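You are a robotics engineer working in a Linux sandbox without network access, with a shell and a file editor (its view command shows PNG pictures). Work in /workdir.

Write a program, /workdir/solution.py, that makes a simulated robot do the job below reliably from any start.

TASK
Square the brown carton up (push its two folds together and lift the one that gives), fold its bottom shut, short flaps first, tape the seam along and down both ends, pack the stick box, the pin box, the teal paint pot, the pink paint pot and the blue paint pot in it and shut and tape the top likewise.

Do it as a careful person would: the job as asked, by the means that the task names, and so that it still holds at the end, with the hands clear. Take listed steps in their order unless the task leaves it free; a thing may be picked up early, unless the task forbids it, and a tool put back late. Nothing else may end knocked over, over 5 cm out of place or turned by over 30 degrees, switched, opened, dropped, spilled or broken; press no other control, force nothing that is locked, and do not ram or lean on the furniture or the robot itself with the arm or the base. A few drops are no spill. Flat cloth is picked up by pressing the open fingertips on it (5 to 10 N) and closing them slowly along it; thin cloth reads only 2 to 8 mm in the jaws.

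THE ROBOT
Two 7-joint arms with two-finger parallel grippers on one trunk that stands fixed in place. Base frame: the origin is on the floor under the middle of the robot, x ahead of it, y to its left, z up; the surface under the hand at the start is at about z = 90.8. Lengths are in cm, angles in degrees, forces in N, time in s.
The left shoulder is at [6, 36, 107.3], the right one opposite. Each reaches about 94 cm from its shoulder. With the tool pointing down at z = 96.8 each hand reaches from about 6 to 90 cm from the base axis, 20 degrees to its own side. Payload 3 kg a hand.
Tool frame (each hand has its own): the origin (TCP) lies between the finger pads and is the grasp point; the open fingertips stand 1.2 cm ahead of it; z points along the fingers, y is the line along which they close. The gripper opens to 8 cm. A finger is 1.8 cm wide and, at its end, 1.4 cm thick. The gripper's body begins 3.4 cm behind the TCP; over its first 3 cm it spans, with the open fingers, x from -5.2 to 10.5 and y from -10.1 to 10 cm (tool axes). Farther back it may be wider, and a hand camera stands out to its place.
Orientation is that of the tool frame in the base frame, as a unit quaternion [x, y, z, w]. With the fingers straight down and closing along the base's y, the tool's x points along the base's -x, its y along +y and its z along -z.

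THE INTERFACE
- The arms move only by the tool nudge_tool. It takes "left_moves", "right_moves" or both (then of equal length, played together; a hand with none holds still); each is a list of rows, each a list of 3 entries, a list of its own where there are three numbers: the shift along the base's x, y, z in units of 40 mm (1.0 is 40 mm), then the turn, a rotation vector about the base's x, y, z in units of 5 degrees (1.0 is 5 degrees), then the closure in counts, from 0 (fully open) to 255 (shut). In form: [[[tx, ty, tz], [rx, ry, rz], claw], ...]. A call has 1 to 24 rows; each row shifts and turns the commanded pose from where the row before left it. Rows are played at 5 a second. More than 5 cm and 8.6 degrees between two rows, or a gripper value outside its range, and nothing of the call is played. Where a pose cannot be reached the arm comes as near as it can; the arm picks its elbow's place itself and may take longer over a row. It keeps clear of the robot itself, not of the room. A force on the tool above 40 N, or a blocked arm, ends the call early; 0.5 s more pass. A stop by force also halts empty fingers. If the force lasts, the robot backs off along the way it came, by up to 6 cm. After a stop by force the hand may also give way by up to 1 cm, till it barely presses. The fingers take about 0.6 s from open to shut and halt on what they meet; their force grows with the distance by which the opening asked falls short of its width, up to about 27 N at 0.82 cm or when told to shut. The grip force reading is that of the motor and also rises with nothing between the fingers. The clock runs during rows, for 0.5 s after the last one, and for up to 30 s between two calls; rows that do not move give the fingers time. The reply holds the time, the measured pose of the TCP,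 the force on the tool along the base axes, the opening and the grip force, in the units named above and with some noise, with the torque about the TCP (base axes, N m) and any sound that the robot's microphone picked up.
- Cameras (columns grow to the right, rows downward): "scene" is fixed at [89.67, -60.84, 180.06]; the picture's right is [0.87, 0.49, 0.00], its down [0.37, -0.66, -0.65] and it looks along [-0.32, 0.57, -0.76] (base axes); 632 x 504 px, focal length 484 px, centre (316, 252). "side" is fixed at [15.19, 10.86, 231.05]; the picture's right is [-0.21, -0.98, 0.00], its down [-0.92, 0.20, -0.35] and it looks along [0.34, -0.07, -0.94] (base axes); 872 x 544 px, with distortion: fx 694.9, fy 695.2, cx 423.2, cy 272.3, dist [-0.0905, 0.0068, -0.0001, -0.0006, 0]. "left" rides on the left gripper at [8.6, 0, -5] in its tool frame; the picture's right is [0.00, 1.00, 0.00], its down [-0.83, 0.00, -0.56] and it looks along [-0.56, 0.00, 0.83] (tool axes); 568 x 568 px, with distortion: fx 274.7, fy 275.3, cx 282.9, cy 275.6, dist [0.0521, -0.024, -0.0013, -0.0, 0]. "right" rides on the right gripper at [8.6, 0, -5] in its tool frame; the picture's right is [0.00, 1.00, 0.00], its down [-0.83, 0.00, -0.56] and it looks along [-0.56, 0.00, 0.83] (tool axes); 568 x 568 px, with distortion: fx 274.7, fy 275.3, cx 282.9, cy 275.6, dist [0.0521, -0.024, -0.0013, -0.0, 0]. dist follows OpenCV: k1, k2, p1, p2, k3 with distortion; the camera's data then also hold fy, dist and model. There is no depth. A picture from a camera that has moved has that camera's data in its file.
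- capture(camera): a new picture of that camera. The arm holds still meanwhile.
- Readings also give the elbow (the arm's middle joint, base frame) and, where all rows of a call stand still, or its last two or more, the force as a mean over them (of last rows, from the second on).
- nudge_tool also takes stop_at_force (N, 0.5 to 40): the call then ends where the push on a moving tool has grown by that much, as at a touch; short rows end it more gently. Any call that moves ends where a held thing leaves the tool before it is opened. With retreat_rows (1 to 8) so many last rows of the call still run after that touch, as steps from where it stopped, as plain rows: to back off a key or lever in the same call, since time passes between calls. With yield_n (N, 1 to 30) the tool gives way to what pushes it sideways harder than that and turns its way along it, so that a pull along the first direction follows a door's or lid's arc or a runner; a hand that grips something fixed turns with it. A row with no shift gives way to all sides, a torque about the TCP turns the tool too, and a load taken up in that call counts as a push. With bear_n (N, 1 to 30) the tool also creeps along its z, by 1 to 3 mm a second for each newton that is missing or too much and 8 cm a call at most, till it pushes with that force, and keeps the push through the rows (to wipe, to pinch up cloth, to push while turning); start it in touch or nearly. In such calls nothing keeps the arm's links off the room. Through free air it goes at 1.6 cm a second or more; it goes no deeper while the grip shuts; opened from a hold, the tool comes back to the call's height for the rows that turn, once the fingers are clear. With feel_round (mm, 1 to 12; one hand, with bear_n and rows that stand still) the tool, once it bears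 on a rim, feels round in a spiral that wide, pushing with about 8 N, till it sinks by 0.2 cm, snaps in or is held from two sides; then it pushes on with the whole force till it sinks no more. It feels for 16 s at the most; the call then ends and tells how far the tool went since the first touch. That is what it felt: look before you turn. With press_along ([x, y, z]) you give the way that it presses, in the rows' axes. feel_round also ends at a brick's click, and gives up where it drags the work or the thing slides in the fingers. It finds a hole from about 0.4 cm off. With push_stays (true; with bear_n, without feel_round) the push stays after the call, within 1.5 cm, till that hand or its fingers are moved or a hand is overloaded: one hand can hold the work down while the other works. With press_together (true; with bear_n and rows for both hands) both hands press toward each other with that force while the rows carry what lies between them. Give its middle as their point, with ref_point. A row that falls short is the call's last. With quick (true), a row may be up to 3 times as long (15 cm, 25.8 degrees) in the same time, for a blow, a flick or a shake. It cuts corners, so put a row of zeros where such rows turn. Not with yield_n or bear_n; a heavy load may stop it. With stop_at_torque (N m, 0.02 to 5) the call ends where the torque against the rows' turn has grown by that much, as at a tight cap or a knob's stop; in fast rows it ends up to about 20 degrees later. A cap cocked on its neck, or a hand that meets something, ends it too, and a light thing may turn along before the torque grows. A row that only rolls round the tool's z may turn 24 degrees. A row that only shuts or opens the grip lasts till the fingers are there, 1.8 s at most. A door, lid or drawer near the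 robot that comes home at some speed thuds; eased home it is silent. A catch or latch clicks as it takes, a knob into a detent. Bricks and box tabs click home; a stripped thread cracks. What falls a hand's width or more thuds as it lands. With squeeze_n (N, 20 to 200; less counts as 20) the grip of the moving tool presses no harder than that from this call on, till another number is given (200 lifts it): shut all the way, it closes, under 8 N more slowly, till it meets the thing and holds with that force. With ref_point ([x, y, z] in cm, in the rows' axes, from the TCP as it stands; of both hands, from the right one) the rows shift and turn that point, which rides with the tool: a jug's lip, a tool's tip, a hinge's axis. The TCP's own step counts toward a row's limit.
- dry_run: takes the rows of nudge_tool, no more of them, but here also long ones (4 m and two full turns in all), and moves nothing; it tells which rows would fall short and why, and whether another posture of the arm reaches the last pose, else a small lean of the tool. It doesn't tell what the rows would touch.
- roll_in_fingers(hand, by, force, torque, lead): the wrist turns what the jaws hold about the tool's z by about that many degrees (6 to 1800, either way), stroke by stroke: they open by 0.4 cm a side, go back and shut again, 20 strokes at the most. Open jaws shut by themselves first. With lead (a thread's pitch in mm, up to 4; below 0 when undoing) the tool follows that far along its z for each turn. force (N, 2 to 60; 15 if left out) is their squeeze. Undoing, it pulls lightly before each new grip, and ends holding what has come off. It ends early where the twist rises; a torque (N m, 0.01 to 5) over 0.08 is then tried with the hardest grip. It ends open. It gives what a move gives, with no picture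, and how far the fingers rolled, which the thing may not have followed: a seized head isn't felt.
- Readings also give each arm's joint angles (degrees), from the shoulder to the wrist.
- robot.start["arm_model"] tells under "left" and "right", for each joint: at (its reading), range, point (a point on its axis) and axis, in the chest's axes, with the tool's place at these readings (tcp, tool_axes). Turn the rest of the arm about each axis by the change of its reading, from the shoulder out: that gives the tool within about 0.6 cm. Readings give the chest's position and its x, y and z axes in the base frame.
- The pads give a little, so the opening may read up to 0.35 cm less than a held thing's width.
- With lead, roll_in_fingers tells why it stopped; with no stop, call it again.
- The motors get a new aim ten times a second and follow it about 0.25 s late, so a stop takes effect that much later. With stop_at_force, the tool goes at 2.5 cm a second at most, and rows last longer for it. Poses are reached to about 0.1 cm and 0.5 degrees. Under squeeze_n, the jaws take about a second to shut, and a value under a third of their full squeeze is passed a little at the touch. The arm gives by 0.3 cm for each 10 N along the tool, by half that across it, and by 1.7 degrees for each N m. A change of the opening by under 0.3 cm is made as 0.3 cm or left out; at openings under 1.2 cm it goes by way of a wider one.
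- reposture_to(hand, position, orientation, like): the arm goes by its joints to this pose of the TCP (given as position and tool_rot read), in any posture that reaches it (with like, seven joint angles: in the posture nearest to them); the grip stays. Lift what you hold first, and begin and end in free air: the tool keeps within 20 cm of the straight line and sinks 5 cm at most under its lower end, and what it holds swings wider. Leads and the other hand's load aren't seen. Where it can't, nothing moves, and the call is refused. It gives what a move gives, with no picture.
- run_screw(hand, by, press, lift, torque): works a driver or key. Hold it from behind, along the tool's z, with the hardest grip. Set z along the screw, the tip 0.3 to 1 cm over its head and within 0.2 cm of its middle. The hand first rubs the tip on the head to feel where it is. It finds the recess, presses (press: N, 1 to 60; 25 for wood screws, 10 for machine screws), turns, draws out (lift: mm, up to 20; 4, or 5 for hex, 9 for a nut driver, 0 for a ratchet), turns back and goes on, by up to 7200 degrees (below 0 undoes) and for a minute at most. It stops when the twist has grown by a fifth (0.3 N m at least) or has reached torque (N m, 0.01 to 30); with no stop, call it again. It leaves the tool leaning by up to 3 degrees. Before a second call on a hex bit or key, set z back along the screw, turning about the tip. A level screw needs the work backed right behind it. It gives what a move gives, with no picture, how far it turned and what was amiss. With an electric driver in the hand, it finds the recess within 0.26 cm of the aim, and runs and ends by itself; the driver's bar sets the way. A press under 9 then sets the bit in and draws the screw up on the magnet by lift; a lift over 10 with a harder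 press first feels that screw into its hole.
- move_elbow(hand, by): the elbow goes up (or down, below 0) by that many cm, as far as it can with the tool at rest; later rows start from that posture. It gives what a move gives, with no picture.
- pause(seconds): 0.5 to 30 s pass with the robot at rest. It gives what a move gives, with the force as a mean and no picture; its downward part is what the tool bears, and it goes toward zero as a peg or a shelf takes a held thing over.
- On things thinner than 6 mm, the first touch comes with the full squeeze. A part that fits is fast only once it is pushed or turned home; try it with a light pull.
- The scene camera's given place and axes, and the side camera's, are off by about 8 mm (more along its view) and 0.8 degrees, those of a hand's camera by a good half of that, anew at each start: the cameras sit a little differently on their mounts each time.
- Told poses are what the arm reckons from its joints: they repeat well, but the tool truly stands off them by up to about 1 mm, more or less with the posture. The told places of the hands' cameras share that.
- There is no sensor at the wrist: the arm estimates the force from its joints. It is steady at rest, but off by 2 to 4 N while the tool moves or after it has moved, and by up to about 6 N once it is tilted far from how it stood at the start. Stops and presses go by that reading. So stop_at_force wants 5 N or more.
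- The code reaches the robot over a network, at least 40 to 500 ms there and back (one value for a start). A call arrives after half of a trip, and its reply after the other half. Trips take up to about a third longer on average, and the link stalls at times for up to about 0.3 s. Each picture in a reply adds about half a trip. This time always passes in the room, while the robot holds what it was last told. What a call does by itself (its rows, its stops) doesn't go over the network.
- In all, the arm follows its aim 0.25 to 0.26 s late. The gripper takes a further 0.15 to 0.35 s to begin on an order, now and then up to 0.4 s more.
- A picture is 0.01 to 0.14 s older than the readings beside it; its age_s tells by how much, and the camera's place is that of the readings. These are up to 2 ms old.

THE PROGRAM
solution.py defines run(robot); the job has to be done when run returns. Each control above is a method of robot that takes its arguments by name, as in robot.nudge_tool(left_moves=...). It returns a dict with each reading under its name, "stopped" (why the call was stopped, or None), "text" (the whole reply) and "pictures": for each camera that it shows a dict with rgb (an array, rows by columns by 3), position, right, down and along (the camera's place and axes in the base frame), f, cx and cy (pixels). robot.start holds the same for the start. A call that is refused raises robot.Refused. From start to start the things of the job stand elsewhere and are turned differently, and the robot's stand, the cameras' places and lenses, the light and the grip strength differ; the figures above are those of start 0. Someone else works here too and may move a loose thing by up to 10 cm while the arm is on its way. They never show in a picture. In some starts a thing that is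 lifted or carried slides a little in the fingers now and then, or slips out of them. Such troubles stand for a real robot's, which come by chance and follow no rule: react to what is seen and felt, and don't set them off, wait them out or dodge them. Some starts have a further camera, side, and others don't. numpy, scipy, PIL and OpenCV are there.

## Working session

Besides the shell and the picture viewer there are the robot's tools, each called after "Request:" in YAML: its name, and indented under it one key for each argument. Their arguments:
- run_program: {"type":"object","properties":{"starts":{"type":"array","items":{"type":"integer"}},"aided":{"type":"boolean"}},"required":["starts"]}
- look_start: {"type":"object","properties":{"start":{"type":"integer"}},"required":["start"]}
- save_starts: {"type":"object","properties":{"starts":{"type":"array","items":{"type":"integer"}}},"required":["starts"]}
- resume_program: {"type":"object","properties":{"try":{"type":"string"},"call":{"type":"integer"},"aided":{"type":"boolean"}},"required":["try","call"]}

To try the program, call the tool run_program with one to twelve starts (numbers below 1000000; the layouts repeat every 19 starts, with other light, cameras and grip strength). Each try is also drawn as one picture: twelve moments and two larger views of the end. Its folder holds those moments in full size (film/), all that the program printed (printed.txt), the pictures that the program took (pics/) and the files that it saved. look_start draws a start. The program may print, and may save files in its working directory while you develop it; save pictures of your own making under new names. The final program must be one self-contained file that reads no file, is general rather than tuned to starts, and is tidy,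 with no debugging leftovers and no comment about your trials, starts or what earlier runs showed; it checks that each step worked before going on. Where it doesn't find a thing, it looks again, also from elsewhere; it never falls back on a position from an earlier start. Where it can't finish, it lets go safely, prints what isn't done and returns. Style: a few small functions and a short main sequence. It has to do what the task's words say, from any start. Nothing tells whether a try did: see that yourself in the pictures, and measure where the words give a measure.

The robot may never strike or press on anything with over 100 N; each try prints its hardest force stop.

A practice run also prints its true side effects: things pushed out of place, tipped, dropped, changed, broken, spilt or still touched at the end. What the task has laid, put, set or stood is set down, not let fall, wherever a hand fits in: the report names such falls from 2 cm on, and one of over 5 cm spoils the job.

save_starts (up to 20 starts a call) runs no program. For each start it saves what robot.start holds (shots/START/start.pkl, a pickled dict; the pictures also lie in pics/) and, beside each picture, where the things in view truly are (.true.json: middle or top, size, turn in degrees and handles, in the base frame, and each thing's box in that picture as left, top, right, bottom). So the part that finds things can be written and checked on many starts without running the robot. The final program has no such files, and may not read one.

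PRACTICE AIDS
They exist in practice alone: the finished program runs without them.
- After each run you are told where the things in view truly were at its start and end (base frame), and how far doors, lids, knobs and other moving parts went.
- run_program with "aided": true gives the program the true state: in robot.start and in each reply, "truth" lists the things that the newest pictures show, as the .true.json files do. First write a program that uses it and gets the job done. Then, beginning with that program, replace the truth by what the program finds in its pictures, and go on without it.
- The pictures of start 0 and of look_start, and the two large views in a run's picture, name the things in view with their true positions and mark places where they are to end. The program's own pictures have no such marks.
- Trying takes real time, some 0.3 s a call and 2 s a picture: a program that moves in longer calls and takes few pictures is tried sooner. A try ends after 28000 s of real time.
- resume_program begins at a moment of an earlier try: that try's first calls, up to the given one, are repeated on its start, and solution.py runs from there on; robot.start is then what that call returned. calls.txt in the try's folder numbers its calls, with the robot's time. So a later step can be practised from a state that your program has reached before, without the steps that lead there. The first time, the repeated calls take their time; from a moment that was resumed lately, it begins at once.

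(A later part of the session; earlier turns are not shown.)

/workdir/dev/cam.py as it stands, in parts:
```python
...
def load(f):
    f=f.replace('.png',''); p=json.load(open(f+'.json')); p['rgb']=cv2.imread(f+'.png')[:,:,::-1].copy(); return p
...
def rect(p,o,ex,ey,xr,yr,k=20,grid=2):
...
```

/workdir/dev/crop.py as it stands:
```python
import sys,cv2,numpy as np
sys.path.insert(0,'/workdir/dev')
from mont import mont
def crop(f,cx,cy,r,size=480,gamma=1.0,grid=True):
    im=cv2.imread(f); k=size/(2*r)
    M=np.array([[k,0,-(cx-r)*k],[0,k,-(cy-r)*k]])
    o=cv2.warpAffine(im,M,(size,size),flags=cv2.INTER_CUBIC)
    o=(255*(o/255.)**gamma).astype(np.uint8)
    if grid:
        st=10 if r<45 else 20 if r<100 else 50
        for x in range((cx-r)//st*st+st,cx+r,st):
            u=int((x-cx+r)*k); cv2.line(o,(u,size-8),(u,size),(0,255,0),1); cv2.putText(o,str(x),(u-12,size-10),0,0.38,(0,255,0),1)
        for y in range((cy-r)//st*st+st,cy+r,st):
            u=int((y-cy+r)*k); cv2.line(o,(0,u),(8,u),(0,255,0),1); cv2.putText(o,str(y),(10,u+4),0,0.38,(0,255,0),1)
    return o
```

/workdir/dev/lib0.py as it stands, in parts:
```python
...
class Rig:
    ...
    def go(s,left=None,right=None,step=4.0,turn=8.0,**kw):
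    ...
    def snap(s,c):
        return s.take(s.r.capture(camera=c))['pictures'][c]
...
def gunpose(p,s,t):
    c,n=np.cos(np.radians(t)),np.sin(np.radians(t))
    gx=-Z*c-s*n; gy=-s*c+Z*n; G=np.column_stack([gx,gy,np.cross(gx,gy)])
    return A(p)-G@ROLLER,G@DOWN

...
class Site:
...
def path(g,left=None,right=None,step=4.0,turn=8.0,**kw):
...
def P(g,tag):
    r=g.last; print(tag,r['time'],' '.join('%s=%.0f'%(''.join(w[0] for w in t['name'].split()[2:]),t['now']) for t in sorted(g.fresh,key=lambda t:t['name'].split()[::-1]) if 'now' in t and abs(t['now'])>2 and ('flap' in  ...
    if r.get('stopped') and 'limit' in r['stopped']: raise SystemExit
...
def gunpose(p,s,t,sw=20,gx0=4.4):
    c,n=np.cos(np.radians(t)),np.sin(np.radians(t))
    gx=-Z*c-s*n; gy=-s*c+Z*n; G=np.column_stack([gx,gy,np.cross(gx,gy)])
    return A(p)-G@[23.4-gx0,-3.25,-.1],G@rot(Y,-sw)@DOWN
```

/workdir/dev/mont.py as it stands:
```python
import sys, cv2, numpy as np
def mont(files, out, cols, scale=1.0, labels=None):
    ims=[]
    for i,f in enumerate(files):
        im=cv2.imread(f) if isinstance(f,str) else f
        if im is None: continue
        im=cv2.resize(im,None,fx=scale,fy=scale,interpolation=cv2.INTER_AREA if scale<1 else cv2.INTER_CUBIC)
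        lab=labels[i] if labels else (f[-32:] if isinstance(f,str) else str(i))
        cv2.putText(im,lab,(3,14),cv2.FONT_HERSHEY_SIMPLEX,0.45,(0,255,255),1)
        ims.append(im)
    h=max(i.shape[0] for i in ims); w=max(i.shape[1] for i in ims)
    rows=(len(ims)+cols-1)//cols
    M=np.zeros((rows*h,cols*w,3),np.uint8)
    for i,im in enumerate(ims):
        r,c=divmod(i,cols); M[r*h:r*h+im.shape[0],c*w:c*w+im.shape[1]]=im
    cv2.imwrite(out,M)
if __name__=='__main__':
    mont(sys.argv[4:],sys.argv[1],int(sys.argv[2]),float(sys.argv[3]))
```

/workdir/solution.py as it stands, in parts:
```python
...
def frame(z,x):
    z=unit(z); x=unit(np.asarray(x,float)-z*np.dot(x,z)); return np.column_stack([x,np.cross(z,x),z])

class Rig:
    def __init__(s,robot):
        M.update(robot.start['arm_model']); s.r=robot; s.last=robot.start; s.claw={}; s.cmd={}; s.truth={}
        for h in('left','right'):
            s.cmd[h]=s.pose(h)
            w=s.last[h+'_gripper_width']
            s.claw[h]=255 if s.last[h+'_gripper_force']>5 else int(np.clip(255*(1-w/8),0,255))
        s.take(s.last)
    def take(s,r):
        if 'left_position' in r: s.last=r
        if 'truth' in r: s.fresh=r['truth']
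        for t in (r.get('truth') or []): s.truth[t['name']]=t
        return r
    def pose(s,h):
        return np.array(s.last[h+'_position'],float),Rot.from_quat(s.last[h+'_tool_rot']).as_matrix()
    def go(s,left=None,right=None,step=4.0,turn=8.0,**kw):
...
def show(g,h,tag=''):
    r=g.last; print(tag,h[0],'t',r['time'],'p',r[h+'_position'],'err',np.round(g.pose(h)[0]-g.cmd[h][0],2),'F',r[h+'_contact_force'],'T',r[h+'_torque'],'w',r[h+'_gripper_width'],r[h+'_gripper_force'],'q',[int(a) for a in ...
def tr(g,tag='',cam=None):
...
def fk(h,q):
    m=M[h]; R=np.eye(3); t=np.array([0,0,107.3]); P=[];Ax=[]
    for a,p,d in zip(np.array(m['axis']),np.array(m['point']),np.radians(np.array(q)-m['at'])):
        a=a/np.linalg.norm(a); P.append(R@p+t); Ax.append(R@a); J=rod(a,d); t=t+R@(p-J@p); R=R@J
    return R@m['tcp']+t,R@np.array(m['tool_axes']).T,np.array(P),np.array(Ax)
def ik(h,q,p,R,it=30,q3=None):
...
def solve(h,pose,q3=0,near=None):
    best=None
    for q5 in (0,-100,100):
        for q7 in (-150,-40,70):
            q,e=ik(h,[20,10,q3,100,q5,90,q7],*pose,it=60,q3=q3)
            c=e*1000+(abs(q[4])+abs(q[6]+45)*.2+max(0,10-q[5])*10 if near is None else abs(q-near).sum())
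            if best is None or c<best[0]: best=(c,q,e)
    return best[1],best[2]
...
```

View /workdir/view/a.png

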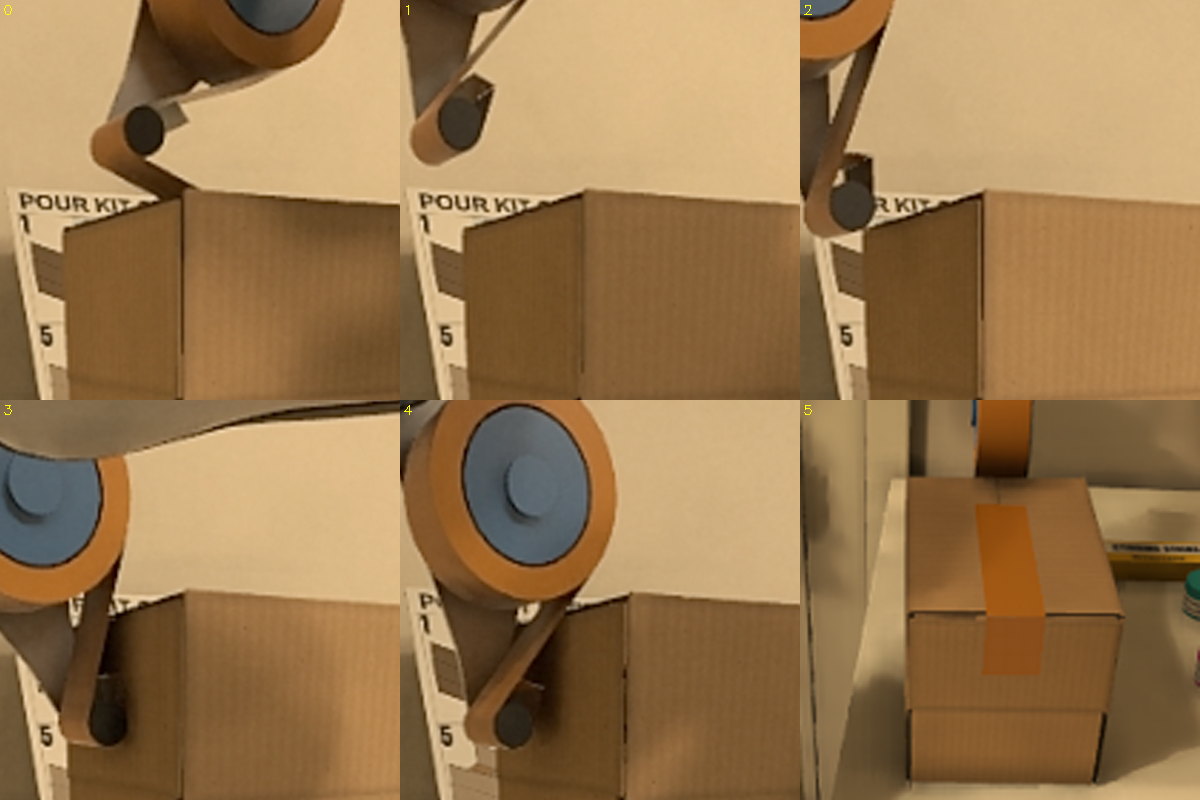

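```bash
cd /workdir
cat > dev/t.py <<'E'
def main(g):
    S=Site([67.2,-2.1,92+18.95],1.5)
    def Gp(y,z,f): return gunpose(S.o+S.R@[0,y,z],S.R@Y,f)
    g.cmd['right']=Gp(5,.9,-10)
    def Q(tag):
        P(g,tag); print('   ',g.last.get('heard'),g.last['right_torque'],g.last['right_gripper_width'])
    g.go(right=Gp(8,.9,20),step=.6,turn=2); Q(8)
    g.go(right=Gp(11,.7,48),step=.6,turn=2); Q(11)
    for y,z in ((12.3,.7),(12.9,.4),(13.2,-.3),(13.1,-2),(12.9,-4),(12.7,-6)):
        g.go(right=Gp(y,z,48),step=.4); Q((y,z))
    g.go(right=Gp(16,-6,48),step=.5); Q('off'); g.snap('left')
    g.go(right=Gp(19,-6,48),step=.5); Q('off'); g.snap('left')
    g.go(right=Gp(20,0,48),step=.5); Q('off'); g.snap('left'); g.snap('scene')
def run(robot):
    try: main(Rig(robot))
    except SystemExit: pass
E
cat dev/lib0.py dev/t.py > solution.py; grep -n "292\.\|288\." runs/033_start6/calls.txt
```

```text
151:151 288.6 s reposture_to
152:152 292.2 s nudge_tool
```

Request:
resume_program:
  try: "033_start6"
  call: 152
  aided: true

```text
start 6: the program ran to its end; ended at 319 s after 15 calls; force stops 0; side effects: kit gun is still touched; picture: runs/034_start6/film.png
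truly, at the start (base frame, cm): brown carton middle [71.6, -4.2, 92.2], turned -90.0 degrees; stick box middle [86.7, 21.0, 93.4], turned 1.0 degrees; brown carton inside top [67.1, -4.2, 100.8], turned -90.0 degrees; pin box middle [69.1, 33.3, 93.8], turned -5.0 degrees; teal paint pot middle [91.1, 13.1, 94.0], turned -58.0 degrees; pink paint pot middle [90.3, 0.0, 94.0], turned -87.0 degrees; blue paint pot middle [55.0, -49.4, 94.0], turned 129.0 degrees; brown carton right bottom flap middle [62.6, -24.7, 92.5], turned to -0.0 degrees (shut 90.0, open 0.0); brown carton back bottom flap middle [62.2, -21.2, 93.2], turned to 0.0 degrees (shut 90.0, open 0.0); brown carton right wall middle [71.6, -24.8, 92.5], turned to 2.0 degrees (shut 90.0, open 0.0); brown carton back wall middle [71.6, -21.2, 93.2], turned to 178.0 degrees (shut 90.0, open 0.0); brown carton right top flap middle [80.6, -24.7, 92.5], turned to -0.0 degrees (shut 90.0, open 0.0); brown carton back top flap middle [80.9, -21.2, 93.2], turned to 0.0 degrees (shut 90.0, open 0.0); blue tape gun middle [76.9, -47.7, 94.9], turned 8.0 degrees; brown carton front bottom flap middle [62.2, -4.2, 92.2], turned to 0.0 degrees (shut 90.0, open 0.0); brown carton left bottom flap middle [62.6, -0.7, 92.9], turned to 0.0 degrees (shut 90.0, open 0.0)
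truly, at the end (base frame, cm): brown carton middle [58.5, -3.0, 105.6], turned -88.0 degrees; stick box middle [86.7, 21.0, 93.4], turned 1.0 degrees; brown carton inside top [67.2, -2.7, 110.1], turned -88.0 degrees; pin box middle [69.1, 33.3, 93.8], turned -5.0 degrees; teal paint pot middle [91.1, 13.1, 94.0], turned -58.0 degrees; pink paint pot middle [90.3, 0.0, 94.0], turned -87.0 degrees; blue paint pot middle [55.0, -49.4, 94.0], turned 129.0 degrees; blue tape gun middle [66.6, 21.6, 118.6], turned -88.0 degrees; brown carton left wall middle [66.8, 9.4, 105.6], turned to 89.5 degrees (shut 90.0, open 0.0); brown carton left bottom flap middle [66.9, 5.1, 110.3], turned to 90.0 degrees (shut 90.0, open 0.0); brown carton left top flap middle [66.8, 9.4, 96.7], turned to 0.0 degrees (shut 90.0, open 0.0); brown carton front bottom flap middle [62.8, -2.9, 110.7], turned to 90.3 degrees (shut 90.0, open 0.0); brown carton back bottom flap middle [71.6, -2.7, 110.7], turned to 90.2 degrees (shut 90.0, open 0.0); brown carton back wall middle [75.9, -2.6, 105.6], turned to 90.5 degrees (shut 90.0, open 0.0); brown carton right bottom flap middle [67.5, -10.7, 110.3], turned to 90.0 degrees (shut 90.0, open 0.0); brown carton front top flap middle [58.6, -3.0, 96.3], turned to 1.4 degrees (shut 90.0, open 0.0)
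truly, parts that move: brown carton right bottom flap turns from 90 (shut) to 0 (open) degrees: -0 at the start, -0 to 90 on the way, 90 at the end; brown carton back bottom flap turns from 90 (shut) to 0 (open) degrees: 0 at the start, 0 to 90.2 on the way, 90.2 at the end; brown carton right wall turns from 90 (shut) to 0 (open) degrees: 2 at the start, 2 to 89.5 on the way, 89.5 at the end; brown carton back wall turns from 90 (shut) to 0 (open) degrees: 178 at the start, 90.5 to 178 on the way, 90.5 at the end; brown carton right top flap turns from 90 (shut) to 0 (open) degrees: -0 at the start, -0 to -0 on the way, -0 at the end; brown carton back top flap turns from 90 (shut) to 0 (open) degrees: 0 at the start, 0 to 0.8 on the way, 0.8 at the end; brown carton front bottom flap turns from 90 (shut) to 0 (open) degrees: 0 at the start, 0 to 90.3 on the way, 90.3 at the end; brown carton left bottom flap turns from 90 (shut) to 0 (open) degrees: 0 at the start, 0 to 90 on the way, 90 at the end
8 297.5 bbf=90 fbf=90 lbf=90 rbf=90 rw=90 ([58.5, -2.3, 105.6], -88.0) [0.0, 0.7, -1.0] [1.3, -3.5, 3.6]
    rip, rip, rip [-0.29, -0.41, 0.13] 2.21
11 302.4 bbf=90 fbf=90 lbf=90 rbf=90 ([58.5, -2.3, 105.6], -88.0) [-0.9, -0.1, -0.6] [0.2, -1.4, -0.3]
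    rip, rip [-0.4, -0.3, -0.02] 2.23
(12.3, 0.7) 303.9 bbf=90 fbf=90 lbf=90 rbf=90 ([58.5, -2.3, 105.6], -88.0) [-0.4, -0.2, -0.6] [1.2, -1.2, 0.4]
    None [-0.65, -0.32, -0.03] 2.23
(12.9, 0.4) 305.1 bbf=90 fbf=90 lbf=90 rbf=90 ([58.5, -2.6, 105.6], -88.0) [-0.2, 0.0, -0.3] [2.1, -1.0, -5.6]
    None [-0.06, -0.12, -0.08] 2.21
(13.2, -0.3) 306.3 bbf=90 fbf=90 lbf=90 rbf=90 ([58.5, -2.6, 105.6], -88.0) [-0.2, 0.1, -0.1] [0.4, -2.5, -5.7]
    None [0.01, -0.18, 0.16] 2.21
(13.1, -2) 308.1 bbf=90 fbf=90 lbf=90 rbf=90 ([58.5, -2.7, 105.6], -88.0) [-0.2, 0.1, -0.1] [1.7, -1.6, -5.4]
    None [0.15, -0.2, 0.03] 2.21
(12.9, -4) 310.1 bbf=90 fbf=90 lbf=90 rbf=90 ([58.5, -2.9, 105.6], -88.0) [-0.1, 0.2, 0.1] [-0.2, -1.1, -5.1]
    None [0.0, -0.23, 0.17] 2.21
(12.7, -6) 312.1 bbf=90 fbf=90 lbf=90 rbf=90 ([58.5, -3.0, 105.6], -88.0) [-0.1, 0.3, 0.1] [0.3, -2.0, -4.8]
    None [0.08, 0.0, 0.13] 2.21
off 314.6 bbf=90 fbf=90 lbf=90 rbf=90 ([58.5, -3.0, 105.6], -88.0) [0.1, 0.0, 0.2] [1.1, -1.4, -5.3]
    None [0.32, -0.19, 0.11] 2.21
STOP None ['row 2 (row 2: the arm is stretched; short by 0.6 cm and 0.0 degrees)']
off 316.3 bbf=90 fbf=90 lbf=90 rbf=90 ([58.5, -3.0, 105.6], -88.0) [-0.8, 0.5, 0.2] [-0.7, -2.2, -5.8]
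    None [-0.13, -0.13, -0.11] 2.21
STOP None ['row 2 (row 2: joint 5 at its end (1 is at the shoulder); short by 0.6 cm and 0.0 degrees)']
off 318.1 bbf=90 fbf=90 lbf=90 rbf=90 ([58.5, -3.0, 105.6], -88.0) [-1.0, 0.7, -0.5] [1.3, -2.3, -4.7]
    None [0.15, -0.18, 0.03] 2.21
```

```bash
cd /workdir; rm -f view/a.png; python3 - <<'E'
import sys,glob; sys.path.insert(0,'/workdir/dev')
from cam import *
d=sorted(glob.glob('runs/*/'))[-1]
ims=[cv2.rotate(crop(f,270,385,70,400,.8,False),cv2.ROTATE_180) for f in sorted(glob.glob(d+'pics/*left.png'))]
ims+=[crop(f,375,220,85,400,.8,False) for f in sorted(glob.glob(d+'pics/*scene.png'))]
mont(ims,'view/a.png',4)
E
```

```text
(no output)
```

View /workdir/view/a.png

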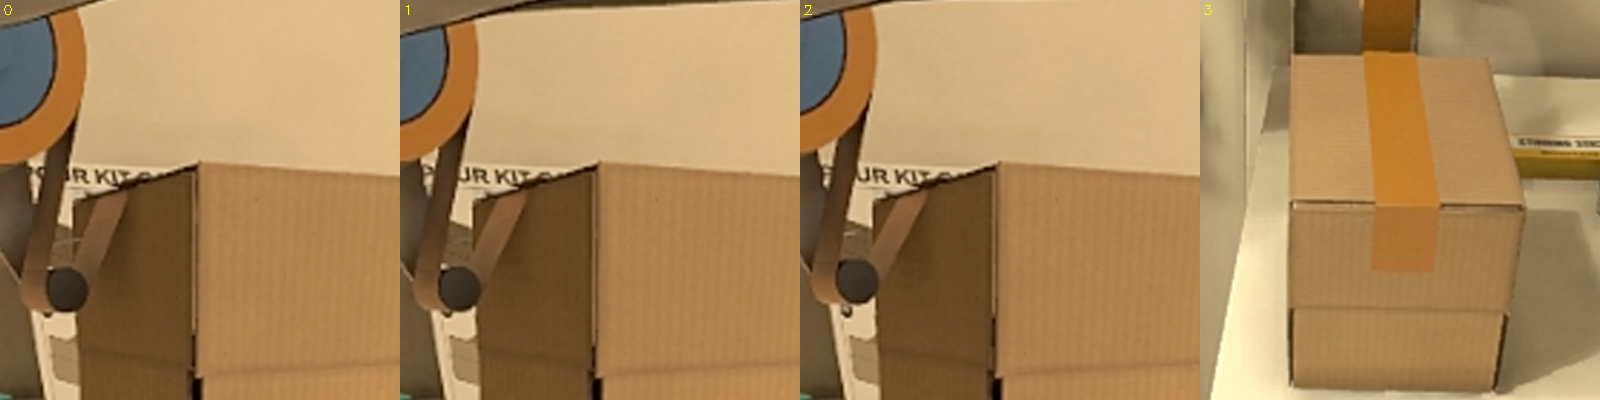

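```bash
cd /workdir
rm -f view/a.png; python3 - <<'E'
import sys,glob,pickle; sys.path.insert(0,'/workdir/dev')
from cam import *
ims=[]
for n in range(19):
    st=pickle.load(open(f'shots/{n}/start.pkl','rb')); T={}
    for f in glob.glob(f'shots/{n}/pics/*.true.json'):
        j=json.load(open(f)); j=j if isinstance(j,list) else j.get('things',j)
        for t in j: T[t['name']]=t
    c=T['brown carton']; z=c['foot_top_z'][0]
    s=lambda k:(tuple(int(round(v)) for v in T[k]['centre'][:2])+((int(T[k]['yaw']),) if 'pot' not in k else ())) if k in T else None
    print(n,z,*[s(k) for k in('brown carton','blue tape gun','blue paint pot','teal paint pot','pink paint pot','pin box','stick box')],'side' in st['pictures'])
    a=[rect(st['pictures'][h],[0,0,z],[0,-1,0],[1,0,0],(-60,65),(42,110),k=3,grid=0) for h in('left','right')]
    im=np.where((np.arange(a[0].shape[1])[None,:,None]<170)&(a[0].sum(2,keepdims=True)>0)|(a[1].sum(2,keepdims=True)==0),a[0],a[1]).copy()
    for x in(50,60,70,80): cv2.line(im,(0,(110-x)*3),(374,(110-x)*3),(0,200,0),1)
    cv2.line(im,(180,0),(180,204),(0,200,0),1)
    ims.append(im)
mont(ims,'view/a.png',5)
E
```

```text
0 90.8 (66, 1, -75) None (60, -40) (85, 22) (67, 25) (59, 40, -40) (95, 32, 92) True
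1 91.9 (70, 19, -89) None (55, -24) (66, 53) (75, 55) (64, 39, 107) (89, 49, 148) True
2 91.4 (66, -7, -100) (75, -47, 8) (54, -40) (86, 16) (61, 25) (72, 30, 176) (70, 15, -17) True
3 90.1 (78, -10, -118) None (57, -43) (71, 30) (66, 18) (76, 11, 10) (89, 21, -83) True
4 91.1 (69, 1, -89) None (56, -33) (95, 27) (66, 24) (68, 34, 149) (84, 26, 100) TrueTraceback (most recent call last):
  File "<stdin>", line 9, in <module>
KeyError: 'brown carton'
```

View /workdir/view/a.png

```text
The path /workdir/view/a.png does not exist. Please provide a valid path.
```

```bash
cd /workdir; rm -f view/a.png; python3 - <<'E'
import sys,glob,pickle; sys.path.insert(0,'/workdir/dev')
from cam import *
ims=[]
for n in range(19):
    st=pickle.load(open(f'shots/{n}/start.pkl','rb')); T={}
    for f in glob.glob(f'shots/{n}/pics/*.true.json'):
        j=json.load(open(f)); j=j if isinstance(j,list) else j.get('things',j)
        for t in j: T[t['name']]=t
    z=min(t['foot_top_z'][0] for t in T.values() if 'foot_top_z' in t and('pot' in t['name'] or 'box' in t['name']))
    s=lambda k:(tuple(int(round(v)) for v in T[k]['centre'][:2])+((int(T[k]['yaw']),) if 'pot' not in k else ())) if k in T else None
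    if n>4:print(n,z,*[s(k) for k in('brown carton','blue tape gun','blue paint pot','teal paint pot','pink paint pot','pin box','stick box')],'side' in st['pictures'])
    a=[rect(st['pictures'][h],[0,0,z],[0,-1,0],[1,0,0],(-60,65),(42,110),k=3,grid=0) for h in('left','right')]
    im=np.where((np.arange(a[0].shape[1])[None,:,None]<270)&(a[0].sum(2,keepdims=True)>0)|(a[1].sum(2,keepdims=True)==0),a[0],a[1]).copy()
    for x in(50,60,70,80): cv2.line(im,(0,(110-x)*3),(374,(110-x)*3),(0,200,0),1)
    cv2.line(im,(180,0),(180,204),(0,200,0),1)
    ims.append(im)
mont(ims,'view/a.png',5)
E
```

```text
5 91.1 None (77, -33, 15) (56, -36) (61, 36) (66, 48) (70, 34, 116) (88, 31, -179) True
6 92.0 (72, -4, -90) (77, -48, 8) (55, -49) (91, 13) (90, 0) (69, 33, -5) (87, 21, 1) True
7 91.9 (74, 4, -87) None (61, -36) (76, 21) (69, 20) (75, 34, -92) (98, 34, -19) True
8 91.5 (73, 10, -86) None (60, -31) (60, 31) (66, 46) (75, 32, 18) (89, 42, -53) True
9 90.3 (69, 17, -72) (84, -22, 13) (61, -14) (69, 37) (63, 60) (78, 38, 43) (94, 50, -157) True
10 90.6 (67, 8, -80) None (64, -33) (57, 50) (57, 30) (70, 34, -56) (87, 45, 30) True
11 90.2 (72, 6, -86) None (59, -30) (60, 24) (78, 44) (76, 24, 107) (94, 32, 37) True
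12 90.3 (73, 6, -92) (75, -33, 9) (53, -28) (57, -3) (84, 24) (58, 50, -114) (76, 46, -47) True
13 91.5 (76, 7, -104) None (60, -41) (58, 42) (52, 25) (85, 26, -170) (82, 38, -45) True
14 91.5 (72, 2, -84) (78, -34, 12) (56, -30) (63, 44) (58, 33) (75, 42, -73) (79, 24, -13) True
15 91.2 (61, 10, -89) None (52, -24) (69, 30) (82, 45) (61, 44, 161) (86, 30, 85) True
16 91.1 (64, -5, -85) None (54, -40) (81, 6) (67, 33) (71, 16, 175) (80, 26, 36) True
17 91.0 (69, 10, -80) None (67, -24) (82, 43) (68, 44) (66, 30, -73) (87, 33, 10) True
18 91.5 (72, 6, -83) None (62, -44) (54, 20) (66, 26) (76, 27, 62) (98, 29, -106) True
```

View /workdir/view/a.png

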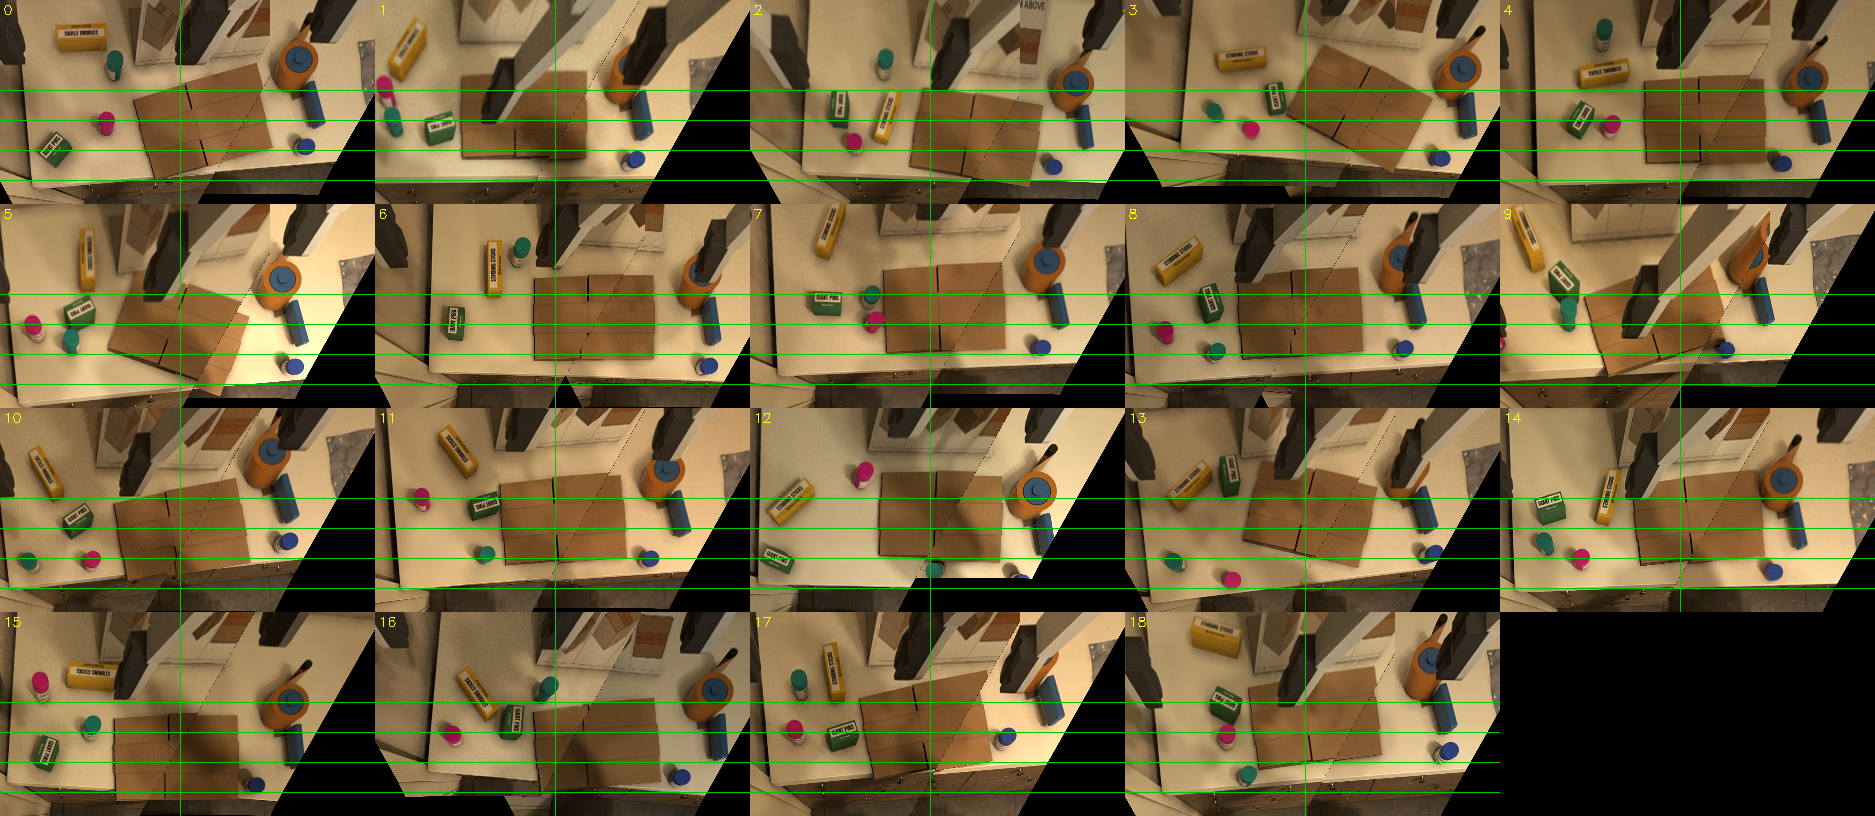

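```bash
cd /workdir
cat > dev/core.py <<'E'
"""Erects a flat carton, tapes its bottom, packs five things in it and tapes its top.

Lengths are in cm, angles in degrees, forces in N. A pose is a pair (position, rotation matrix).
"""
import cv2
import numpy as np
from scipy.optimize import least_squares, minimize
from scipy.spatial.transform import Rotation

HANDS = ("left", "right")
X, Y, Z = np.eye(3)


class Failed(Exception):
    """A step did not work."""


class Slipped(Failed):
    """A held thing left the fingers."""


# ---------------------------------------------------------------- geometry

def vec(*values):
    return np.array(values, float)


def sin(angle):
    return np.sin(np.radians(angle))


def cos(angle):
    return np.cos(np.radians(angle))


def norm(v):
    return np.linalg.norm(v, axis=-1)


def rot(axis, angle):
    return cv2.Rodrigues(np.asarray(axis, float) * np.radians(angle) / norm(axis))[0]


def turn_between(start, end):
    return Rotation.from_matrix(end @ start.T).as_rotvec(degrees=True)


def tool(along, camera):
    """The tool's rotation, given the way its fingers point and the side its camera is on."""
    z = along / norm(along)
    y = np.cross(z, camera)
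    y /= norm(y)
    return np.column_stack([np.cross(y, z), y, z])


def between(start, end, step, turn):
    """Poses from start (left out) to end, at most `step` and `turn` apart."""
    shift, twist = end[0] - start[0], turn_between(start[1], end[1])
    n = int(np.ceil(max(norm(shift) / step, norm(twist) / turn, 1) - 1e-6))
    return [(start[0] + shift * k, Rotation.from_rotvec(twist * k, degrees=True).as_matrix() @ start[1])
            for k in np.arange(1, n + 1) / n]


class Site:
    """A frame that stands upright at a place, turned by a yaw."""

    def __init__(self, at, yaw):
        self.at, self.yaw, self.axes = vec(*at), yaw, rot(Z, yaw)

    def world(self, points):
        return self.at + np.asarray(points, float) @ self.axes.T

    def local(self, points):
        return (np.asarray(points, float) - self.at) @ self.axes

    def moved(self, shift, turn=0):
        return Site(self.world(shift), self.yaw + turn)

    def pose(self, point, rotation, tip=(0, 0, 0)):
        """The pose that brings the tool's point `tip` to a point of this frame."""
        return self.world(point - rotation @ vec(*tip)), self.axes @ rotation


# ---------------------------------------------------------------- arms

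class Arm:
    """The kinematics of one arm, for choosing postures and testing reach."""

    def __init__(self, model, chest):
        self.model, self.chest = model, vec(*chest)
        self.low, self.high = np.array(model["range"], float).T + [[4], [-4]]
        self.low[3] = 28
        self.shoulder = self.forward(model["at"])[2][1]

    def forward(self, joints):
        rotation, shift, points, axes = np.eye(3), self.chest, [], []
        for axis, point, angle, zero in zip(self.model["axis"], self.model["point"], joints, self.model["at"]):
            points.append(rotation @ point + shift)
            axes.append(rotation @ axis)
            rotation = rotation @ rot(axis, angle - zero)
            shift = points[-1] - rotation @ point
        return (rotation @ self.model["tcp"] + shift, rotation @ np.transpose(self.model["tool_axes"]),
                np.array(points), np.array(axes))

    def inverse(self, joints, pose, elbow=None):
        """The joints near the given ones that reach the pose, or None; `elbow` fixes the third joint."""
        for _ in range(40):
            tcp, rotation, points, axes = self.forward(joints)
            slope = np.vstack([np.cross(axes, tcp - points).T, 20 * axes.T])
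            error = np.r_[pose[0] - tcp, 20 * np.radians(turn_between(rotation, pose[1]))]
            if elbow is not None:
                slope = np.vstack([slope, 20 * np.eye(7)[2]])
                error = np.r_[error, 20 * np.radians(elbow - joints[2])]
            if norm(error) < 0.05:
                return joints
            step = np.degrees(slope.T @ np.linalg.solve(slope @ slope.T + np.eye(len(error)), error))
            joints = np.clip(joints + step * min(1, 25 / abs(step).max()), self.low, self.high)
        return None

    def follow(self, joints, way):
        """The joints along a way of poses, or None where it can't be followed."""
        trail = [joints]
        for start, end in zip(way, way[1:]):
            for pose in between(start, end, 5, 12):
                trail.append(self.inverse(trail[-1], pose))
                if trail[-1] is None:
                    return None
        return np.array(trail)

    def posture(self, way, elbows=(0, -15, 15)):
        """An elbow-up posture at the way's first pose from which the whole way can be followed, or None."""
        for elbow in elbows:
            for forearm in (0, -100, 100):
                for wrist in (-45, -150, 60):
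                    joints = self.inverse(vec(20, 10, elbow, 100, forearm, 70, wrist), way[0], elbow)
                    if joints is not None and self.follow(joints, way) is not None:
                        return joints
        return None


class Rig:
    """The robot, moved by absolute poses."""

    def __init__(self, robot):
        self.robot, self.reply = robot, robot.start
        self.arm = {h: Arm(robot.start["arm_model"][h], robot.start["chest position"]) for h in HANDS}
        self.aim = {h: self.pose(h) for h in HANDS}
        self.opening = {h: 8.0 for h in HANDS}

    def pose(self, hand):
        return vec(*self.reply[hand + "_position"]), Rotation.from_quat(self.reply[hand + "_tool_rot"]).as_matrix()

    def force(self, hand):
        return vec(*self.reply[hand + "_contact_force"])

    def width(self, hand):
        return self.reply[hand + "_gripper_width"]

    def move(self, step=4.0, turn=8.0, touch=None, **ways):
        """Leads one or both hands through lists of poses. With `touch`, tells whether that force stopped them."""
        rows = {h: [] for h in ways}
        for poses in zip(*ways.values()):
            n = max(len(between(self.aim[h], pose, step, turn)) for h, pose in zip(ways, poses))
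            for h, pose in zip(ways, poses):
                shift, twist = pose[0] - self.aim[h][0], turn_between(self.aim[h][1], pose[1])
                rows[h] += [[list(shift / n / 4), list(twist / n / 5), round(255 * (1 - self.opening[h] / 8))]] * n
                self.aim[h] = pose
        options = {"stop_at_force": touch} if touch else {}
        for first in range(0, max(map(len, rows.values())), 24):
            self.reply = self.robot.nudge_tool(**{h + "_moves": rows[h][first:first + 24] for h in ways}, **options)
            why = self.reply["stopped"] or "".join(str(v) for k, v in self.reply.items() if "reach" in k)
            if why:
                self.aim.update({h: self.pose(h) for h in ways})
                if "left the tool" in why:
                    raise Slipped(why)
                if touch and self.reply["stopped"]:
                    return True
                raise Failed("the arm was stopped: " + why)
        return False

    def both(self, pairs, **options):
        self.move(left=[pair[0] for pair in pairs], right=[pair[1] for pair in pairs], **options)

    def shift(self, hand, by, **options):
        return self.move(**{hand: [(self.aim[hand][0] + by, self.aim[hand][1])]}, **options)

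    def grip(self, **openings):
        self.opening.update(openings)
        self.move(**{h: [self.aim[h]] * 5 for h in openings})

    def ready(self, hand, way):
        """Goes through free air to a way's first pose, in a posture that suits the whole way."""
        joints = self.arm[hand].posture(way)
        if joints is None:
            raise Failed(f"the {hand} hand can't reach {way[-1][0].round()}")
        self.reply = self.robot.reposture_to(hand=hand, position=list(way[0][0]), like=list(joints),
                                             orientation=list(Rotation.from_matrix(way[0][1]).as_quat()))
        self.aim[hand] = way[0]
        if self.reply["stopped"]:
            self.aim[hand] = self.pose(hand)
            raise (Slipped if "left the tool" in self.reply["stopped"] else Failed)(self.reply["stopped"])

E
cat > dev/dbg.py <<'E'

# ---- debugging aids
import traceback
def T_(g,n): return ([t for t in g.reply.get('truth',[]) if t['name']==n]+[None])[0]
def P(g,tag=''):
    r=g.reply; T=r.get('truth',[])
    print(tag,r['time'],' '.join('%s=%.0f'%(''.join(w[0] for w in t['name'].split()[2:]),t['now']) for t in sorted(T,key=lambda t:t['name'].split()[::-1]) if 'now' in t and abs(t['now'])>2.5 and ('flap' in t['name'] or 'right wall' in t['name'])),*[(*t['centre'],t['yaw'],t['tilt']) for t in T if t['name']=='brown carton'],r['left_contact_force'],r['right_contact_force'],r['left_gripper_width'],r['right_gripper_width'],r.get('heard') or '')
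def show(g,h,tag=''):
    r=g.reply; print(tag,h[0],'p',r[h+'_position'],'aim',g.aim[h][0].round(2),'T',r[h+'_torque'],'q',[int(a) for a in r[h+'_joint angles']])
def snap(g,c): return g.robot.capture(camera=c)['pictures'][c]
def run(robot):
    g=Rig(robot)
    for h in HANDS: g.opening[h]=0 if g.reply[h+'_gripper_force']>5 else min(8,g.width(h))
    try: main(g)
    except (Failed,robot.Refused) as e:
        print('FAILED',e,[(f.name,f.lineno) for f in traceback.extract_tb(e.__traceback__)][1:4]); P(g); show(g,'left'); show(g,'right')
E
cat > dev/steps.py <<'E'

# ---------------------------------------------------------------- folding

AWAY = tool(-Z, X)


def flap_pinch(rim, angle, y=-9.7):
    """The right hand on the side edge of the long flap at +x, folded in by an angle."""
    fold = rot(Y, -angle)
    return rim.pose(vec(8.5, y, 0) + fold @ [0.17, 0, 7], fold @ tool(Y, Z))


def turn_to_robot(rig, rim, goal):
    """Takes both long flaps and turns the carton until its seam points at the robot."""
    def top_pinch(site, z=7):
        return site.pose(vec(-8.67, 0, z), tool(-Z, -Y))
    sites = [Site(rim.at + (goal.at - rim.at) * k, rim.yaw + (goal.yaw - rim.yaw) * k) for k in np.linspace(0, 1, 21)]
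    rig.ready("left", [top_pinch(rim, 13)] + [top_pinch(site) for site in sites])
    rig.ready("right", [flap_pinch(rim.moved(6 * Z), 0, -20)] + [flap_pinch(site, 0) for site in sites] + [flap_pinch(goal, 63)])
    rig.opening.update(left=6, right=5)
    rig.both([(top_pinch(rim, 11), flap_pinch(rim, 0, -15)), (top_pinch(rim), flap_pinch(rim, 0))], step=1.5)
    rig.grip(left=0, right=0)
    P(rig,'pinched')
    rig.both([(top_pinch(site), flap_pinch(site, 0)) for site in sites[1:]])
    P(rig,'turned')
    rig.grip(left=4)
    rig.move(left=[top_pinch(goal, 13)], step=2)


def fold_long_flaps(rig, rim):
    """Folds the long flaps over the short ones; the left hand ends holding both down."""
    def leaning(x, z, y=0, edge=-0.9):
        return rim.pose(vec(x, y, z), rot(Y, -30) @ AWAY, tip=(edge, 0, 1.2))

    def on_flap(angle, radius):
        return -8.5 + radius * sin(angle) - 0.35 * cos(angle), radius * cos(angle) + 0.35 * sin(angle)

    def astride(x, z):
        return rim.pose(vec(x, -0.5, z), tool(-Z, -Y), tip=(0, 4, 1.2))

    rig.opening["left"] = 8
    rig.move(left=[leaning(1, 11), leaning(1, 4)])
    rig.move(left=[leaning(1, -0.5)], step=0.7)
    P(rig,'held')
    rig.move(right=[flap_pinch(rim, a) for a in range(5, 46, 5)], turn=3)
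    P(rig,45)
    rig.move(left=[leaning(0, 8), leaning(-2, 11)], step=1.2)
    rig.move(right=[flap_pinch(rim, a) for a in (50, 55, 61)], turn=3)
    P(rig,61)
    rig.move(left=[leaning(-11, 11, -1, 0.9), leaning(-10.5, 6.5, -1, 0.9)])
    for As in ((0,10,20),(30,40),(50,60),(70,80,88)):
        rig.move(left=[leaning(*on_flap(a, np.interp(a,[50,70],[6.5,5])), -1, np.interp(a, [50, 70], [0.9, -0.9])) for a in As], step=0.7)
        P(rig,As[-1])
    rig.move(left=[leaning(*on_flap(50, 6.5), -1, 0.9), leaning(-8, 8, -1, 0.9), leaning(-8, 12, -1, 0.9)], step=1.5)
    P(rig,'up')
    rig.move(left=[rim.pose(vec(-4,3,16),tool(-Z,-Y)), astride(-7.5, 10), astride(-7, 5.5)])
    rig.move(left=[astride(*on_flap(a, 5)) for a in (35, 48, 61)], step=0.7)
    P(rig,'astride')
    rig.grip(right=1.25)
    rig.move(right=[flap_pinch(rim, 61, -17)], step=1.5)
    P(rig,'out')
    rig.move(left=[astride(-4, 1.2)], step=0.7)
    rig.move(left=[astride(-4, 0.0)], step=0.3)
    P(rig,'down')
E
cat > dev/t.py <<'E'
def main(g):
    rim=Site([67.1,-2.35,92+18.6],1.6); goal=Site([69,-4,110.6],-100)
    turn_to_robot(g,rim,goal); show(g,'left'); show(g,'right')
    fold_long_flaps(g,goal); show(g,'left'); show(g,'right'); snap(g,'left'); snap(g,'right')
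E
cat > dev/mk.sh <<'E'
cd /workdir; cat dev/core.py dev/steps.py dev/dbg.py dev/t.py > solution.py; rm -f view/a.png
E
cat > dev/fake.py <<'E'
# offline kinematic stand-in for the robot: python3 dev/fake.py "ql" "qr"
import sys,pickle,numpy as np
sys.path.insert(0,'/workdir'); import solution as S
from scipy.spatial.transform import Rotation as R
class Fake:
    class Refused(Exception): pass
    def __init__(s,q=None,n=6):
        st=pickle.load(open(f'/workdir/shots/{n}/start.pkl','rb')); s.st=st
        s.arm={h:S.Arm(st['arm_model'][h],st['chest position']) for h in S.HANDS}
        s.q={h:np.array(st['arm_model'][h]['at'],float) for h in S.HANDS}; s.q.update(q or {}); s.t=0
        s.p={h:s.arm[h].forward(s.q[h])[:2] for h in S.HANDS}; s.start=s.rep()
    def rep(s,why=None):
        r=dict(s.st); r['stopped']=why; r['time']=round(s.t)
        for h in S.HANDS: r[h+'_position']=s.p[h][0].round(2); r[h+'_tool_rot']=R.from_matrix(s.p[h][1]).as_quat(); r[h+'_joint angles']=s.q[h]
        return r
    def nudge_tool(s,**k):
        for h in S.HANDS:
            for a,b,c in k.get(h+'_moves',[]):
                s.p[h]=(s.p[h][0]+np.array(a)*4,R.from_rotvec(np.array(b)*5,degrees=True).as_matrix()@s.p[h][1]); s.t+=.2
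                q=s.arm[h].inverse(s.q[h],s.p[h])
                if q is None: return s.rep(h+' out of reach')
                s.q[h]=q
        return s.rep()
    def reposture_to(s,hand,position,orientation,like):
        s.q[hand]=np.array(like); s.p[hand]=(np.array(position),R.from_quat(orientation).as_matrix()); print('   repo',hand,s.q[hand].astype(int)); return s.rep()
    def capture(s,camera): return s.st
def P(g,tag=''): print(tag,g.robot.q['left'].astype(int),g.robot.q['right'].astype(int))
S.P=P
if __name__=='__main__': S.run(Fake({h:np.array(eval(a),float) for h,a in zip(S.HANDS,sys.argv[1:])}))
E
sh dev/mk.sh; time python3 dev/fake.py
```

```text
FAILED the left hand can't reach [ 71.   5. 118.] [('main', 285), ('turn_to_robot', 220), ('ready', 195)]
 [  2  -9   4 107   0  81   7] [  2 -10   3 116   0  73   6]
 l p [ 56.29  28.82 121.78] aim [ 56.29  28.82 121.78] T [0.0, 0.0, 0.0] q [2, -9, 4, 107, 0, 81, 7]
 r p [ 56.23 -30.19 115.87] aim [ 56.23 -30.19 115.87] T [0.0, 0.0, 0.0] q [2, -10, 3, 116, 0, 73, 6]
real	0m0.727s
user	0m0.732s
sys	0m0.101s
```

```bash
cd /workdir; cat > /tmp/a.py <<'E'
import sys; sys.path.insert(0,'/workdir/dev')
from fake import *; from solution import *
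f=Fake()
for h in HANDS:
  a=f.arm[h]; print(a.shoulder,a.low,a.high)
  for psi in (0,45,90,-90,170,-170):
    q=a.posture([(vec(60,0,117),rot(Z,psi)@tool(-Z,-X))]); print(h,psi,None if q is None else q.astype(int))
a=f.arm['left']
for z in (93,108,117):
  for pitch in (0,15,30,45,60):
    for x in np.arange(104,60,-1):
      q=a.inverse(vec(0,40,0,60,0,60,0),(vec(x,36,z),rot(Y,-pitch)@tool(-Z,-X)),0)
      if q is not None: print(z,pitch,x-6,int(q[3]),end=' | '); break
  print()
E
python3 /tmp/a.py
```

```text
[  5.99  36.02 107.31] [-160.  -95. -160.   28. -160.  -29. -205.] [160.  95. 160. 170. 160. 175. 115.]
left 0 [33 16  0 82  0 81 33]
left 45 [33 16  0 81  0 81 78]
left 90 None
left -90 [ 33  16   0  81   0  81 -56]
left 170 [  33   16    0   82    0   81 -156]
left -170 [  33   16    0   81    0   81 -136]
[  5.99 -35.98 107.31] [-160.  -95. -160.   28. -160.  -29. -205.] [160.  95. 160. 170. 160. 175. 115.]
right 0 [33 16  0 82  0 81 33]
right 45 [ 33  16   0  82   0  81 -11]
right 90 [ 33  16   0  82   0  81 -56]
right -90 None
right 170 [  33   16    0   82    0   81 -136]
right -170 [  33   16    0   82    0   81 -156]
93 0 80 39 | 93 15 85 42 | 93 30 89 44 | 93 45 92 40 | 93 60 93 37 | 
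108 0 77 40 | 108 15 83 38 | 108 30 88 40 | 108 45 92 35 | 108 60 94 35 | 
117 0 74 30 | 117 15 80 38 | 117 30 86 31 | 117 45 90 40 | 117 60 93 34 | 
```

```bash
cd /workdir
cat > dev/steps.py <<'E'

# ---------------------------------------------------------------- folding

AWAY = tool(-Z, X)


def flap_pinch(rim, angle, y=-9.7):
    """The right hand on the side edge of the long flap at +x, folded in by an angle."""
    fold = rot(Y, -angle)
    return rim.pose(vec(8.5, y, 0) + fold @ [0.17, 0, 7], fold @ tool(Y, Z))


def fold_first_long_flap(rig, sites):
    """Folds the far long flap in over the short ones, which the left hand holds down."""
    def leaning(x, z):
        return rim.pose(vec(x, 0, z), rot(Y, -30) @ AWAY, tip=(-0.9, 0, 1.2))
    rim = sites[0]
    rig.ready("right", [flap_pinch(rim.moved(6 * Z), 0, -20), flap_pinch(rim, 0)] + [flap_pinch(site, 61) for site in sites])
    rig.ready("left", [leaning(1, 14), leaning(1, 0)])
    rig.opening.update(left=8, right=5)
    rig.both([(leaning(1, 4), flap_pinch(rim, 0, -15))], step=2)
    rig.both([(leaning(1, -0.5), flap_pinch(rim, 0))], step=0.8)
    rig.grip(right=0)
    P(rig,'held')
    rig.move(right=[flap_pinch(rim, a) for a in range(5, 46, 5)], turn=3)
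    rig.move(left=[leaning(0, 8), leaning(-4, 15)], step=1.2)
    rig.move(right=[flap_pinch(rim, a) for a in (50, 55, 61)], turn=3)
    P(rig,61)


def turn_to_robot(rig, sites):
    """Takes both long flaps and turns the carton until its seam points at the robot."""
    def top_pinch(site, z=7):
        return site.pose(vec(-8.67, -2, z), tool(-Z, Y))
    rig.ready("left", [top_pinch(sites[0], 15)] + [top_pinch(site) for site in sites])
    rig.opening["left"] = 6
    rig.move(left=[top_pinch(sites[0])], step=1.5)
    rig.grip(left=0)
    P(rig,'pinched')
    rig.both([(top_pinch(site), flap_pinch(site, 61)) for site in sites[1:]])
    P(rig,'turned')
    rig.grip(left=4)
    rig.shift("left", vec(-3, 1, 5), step=1.5)


def fold_second_long_flap(rig, rim):
    """Creases the other long flap, then takes both over with the left hand and holds them down."""
    def leaning(x, z, edge=-0.9):
        return rim.pose(vec(x, -1, z), rot(Y, -22) @ tool(-Z, -X), tip=(edge, 0, 1.2))

    def on_flap(angle, radius):
        return -8.5 + radius * sin(angle) - 0.35 * cos(angle), radius * cos(angle) + 0.35 * sin(angle)

    def astride(x, z):
        return rim.pose(vec(x, -0.5, z), tool(-Z, -Y), tip=(0, 4, 1.2))

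    rig.opening["left"] = 8
    rig.move(left=[leaning(-12, 13), leaning(-10.5, 6.5)])
    for As in ((0,10,20),(30,40),(50,60),(70,80,88)):
        rig.move(left=[leaning(*on_flap(a, np.interp(a,[58,78],[6.5,5])), np.interp(a, [58, 78], [-0.9, 0.9])) for a in As], step=0.7)
        P(rig,As[-1])
    rig.move(left=[leaning(*on_flap(50, 6.5)), leaning(-8, 8), leaning(-8, 12)], step=1.5)
    P(rig,'up')
    rig.move(left=[astride(-9, 11), astride(-7, 5.5)])
    rig.move(left=[astride(*on_flap(a, 5)) for a in (35, 48, 61)], step=0.7)
    P(rig,'astride')
    rig.grip(right=1.25)
    rig.move(right=[flap_pinch(rim, 61, -17)], step=1.5)
    P(rig,'out')
    rig.move(left=[astride(-4, 1.2)], step=0.7)
    rig.move(left=[astride(-4, 0.0)], step=0.3)
    P(rig,'down')
E
cat > dev/t.py <<'E'
def main(g):
    rim=Site([67.1,-2.35,92+18.6],1.6); goal=Site([69,0,110.6],-100)
    sites = [Site(rim.at + (goal.at - rim.at) * k, rim.yaw + (goal.yaw - rim.yaw) * k) for k in np.linspace(0, 1, 21)]
    fold_first_long_flap(g,sites)
    turn_to_robot(g,sites); show(g,'left'); show(g,'right')
    fold_second_long_flap(g,goal); show(g,'left'); show(g,'right'); snap(g,'left'); snap(g,'right')
E
sh dev/mk.sh; time python3 dev/fake.py
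```

```text
FAILED the right hand can't reach [ 59.  -1. 114.] [('main', 294), ('fold_first_long_flap', 220), ('ready', 195)]
 [  2  -9   4 107   0  81   7] [  2 -10   3 116   0  73   6]
 l p [ 56.29  28.82 121.78] aim [ 56.29  28.82 121.78] T [0.0, 0.0, 0.0] q [2, -9, 4, 107, 0, 81, 7]
 r p [ 56.23 -30.19 115.87] aim [ 56.23 -30.19 115.87] T [0.0, 0.0, 0.0] q [2, -10, 3, 116, 0, 73, 6]
real	0m0.706s
user	0m0.859s
sys	0m0.020s
```

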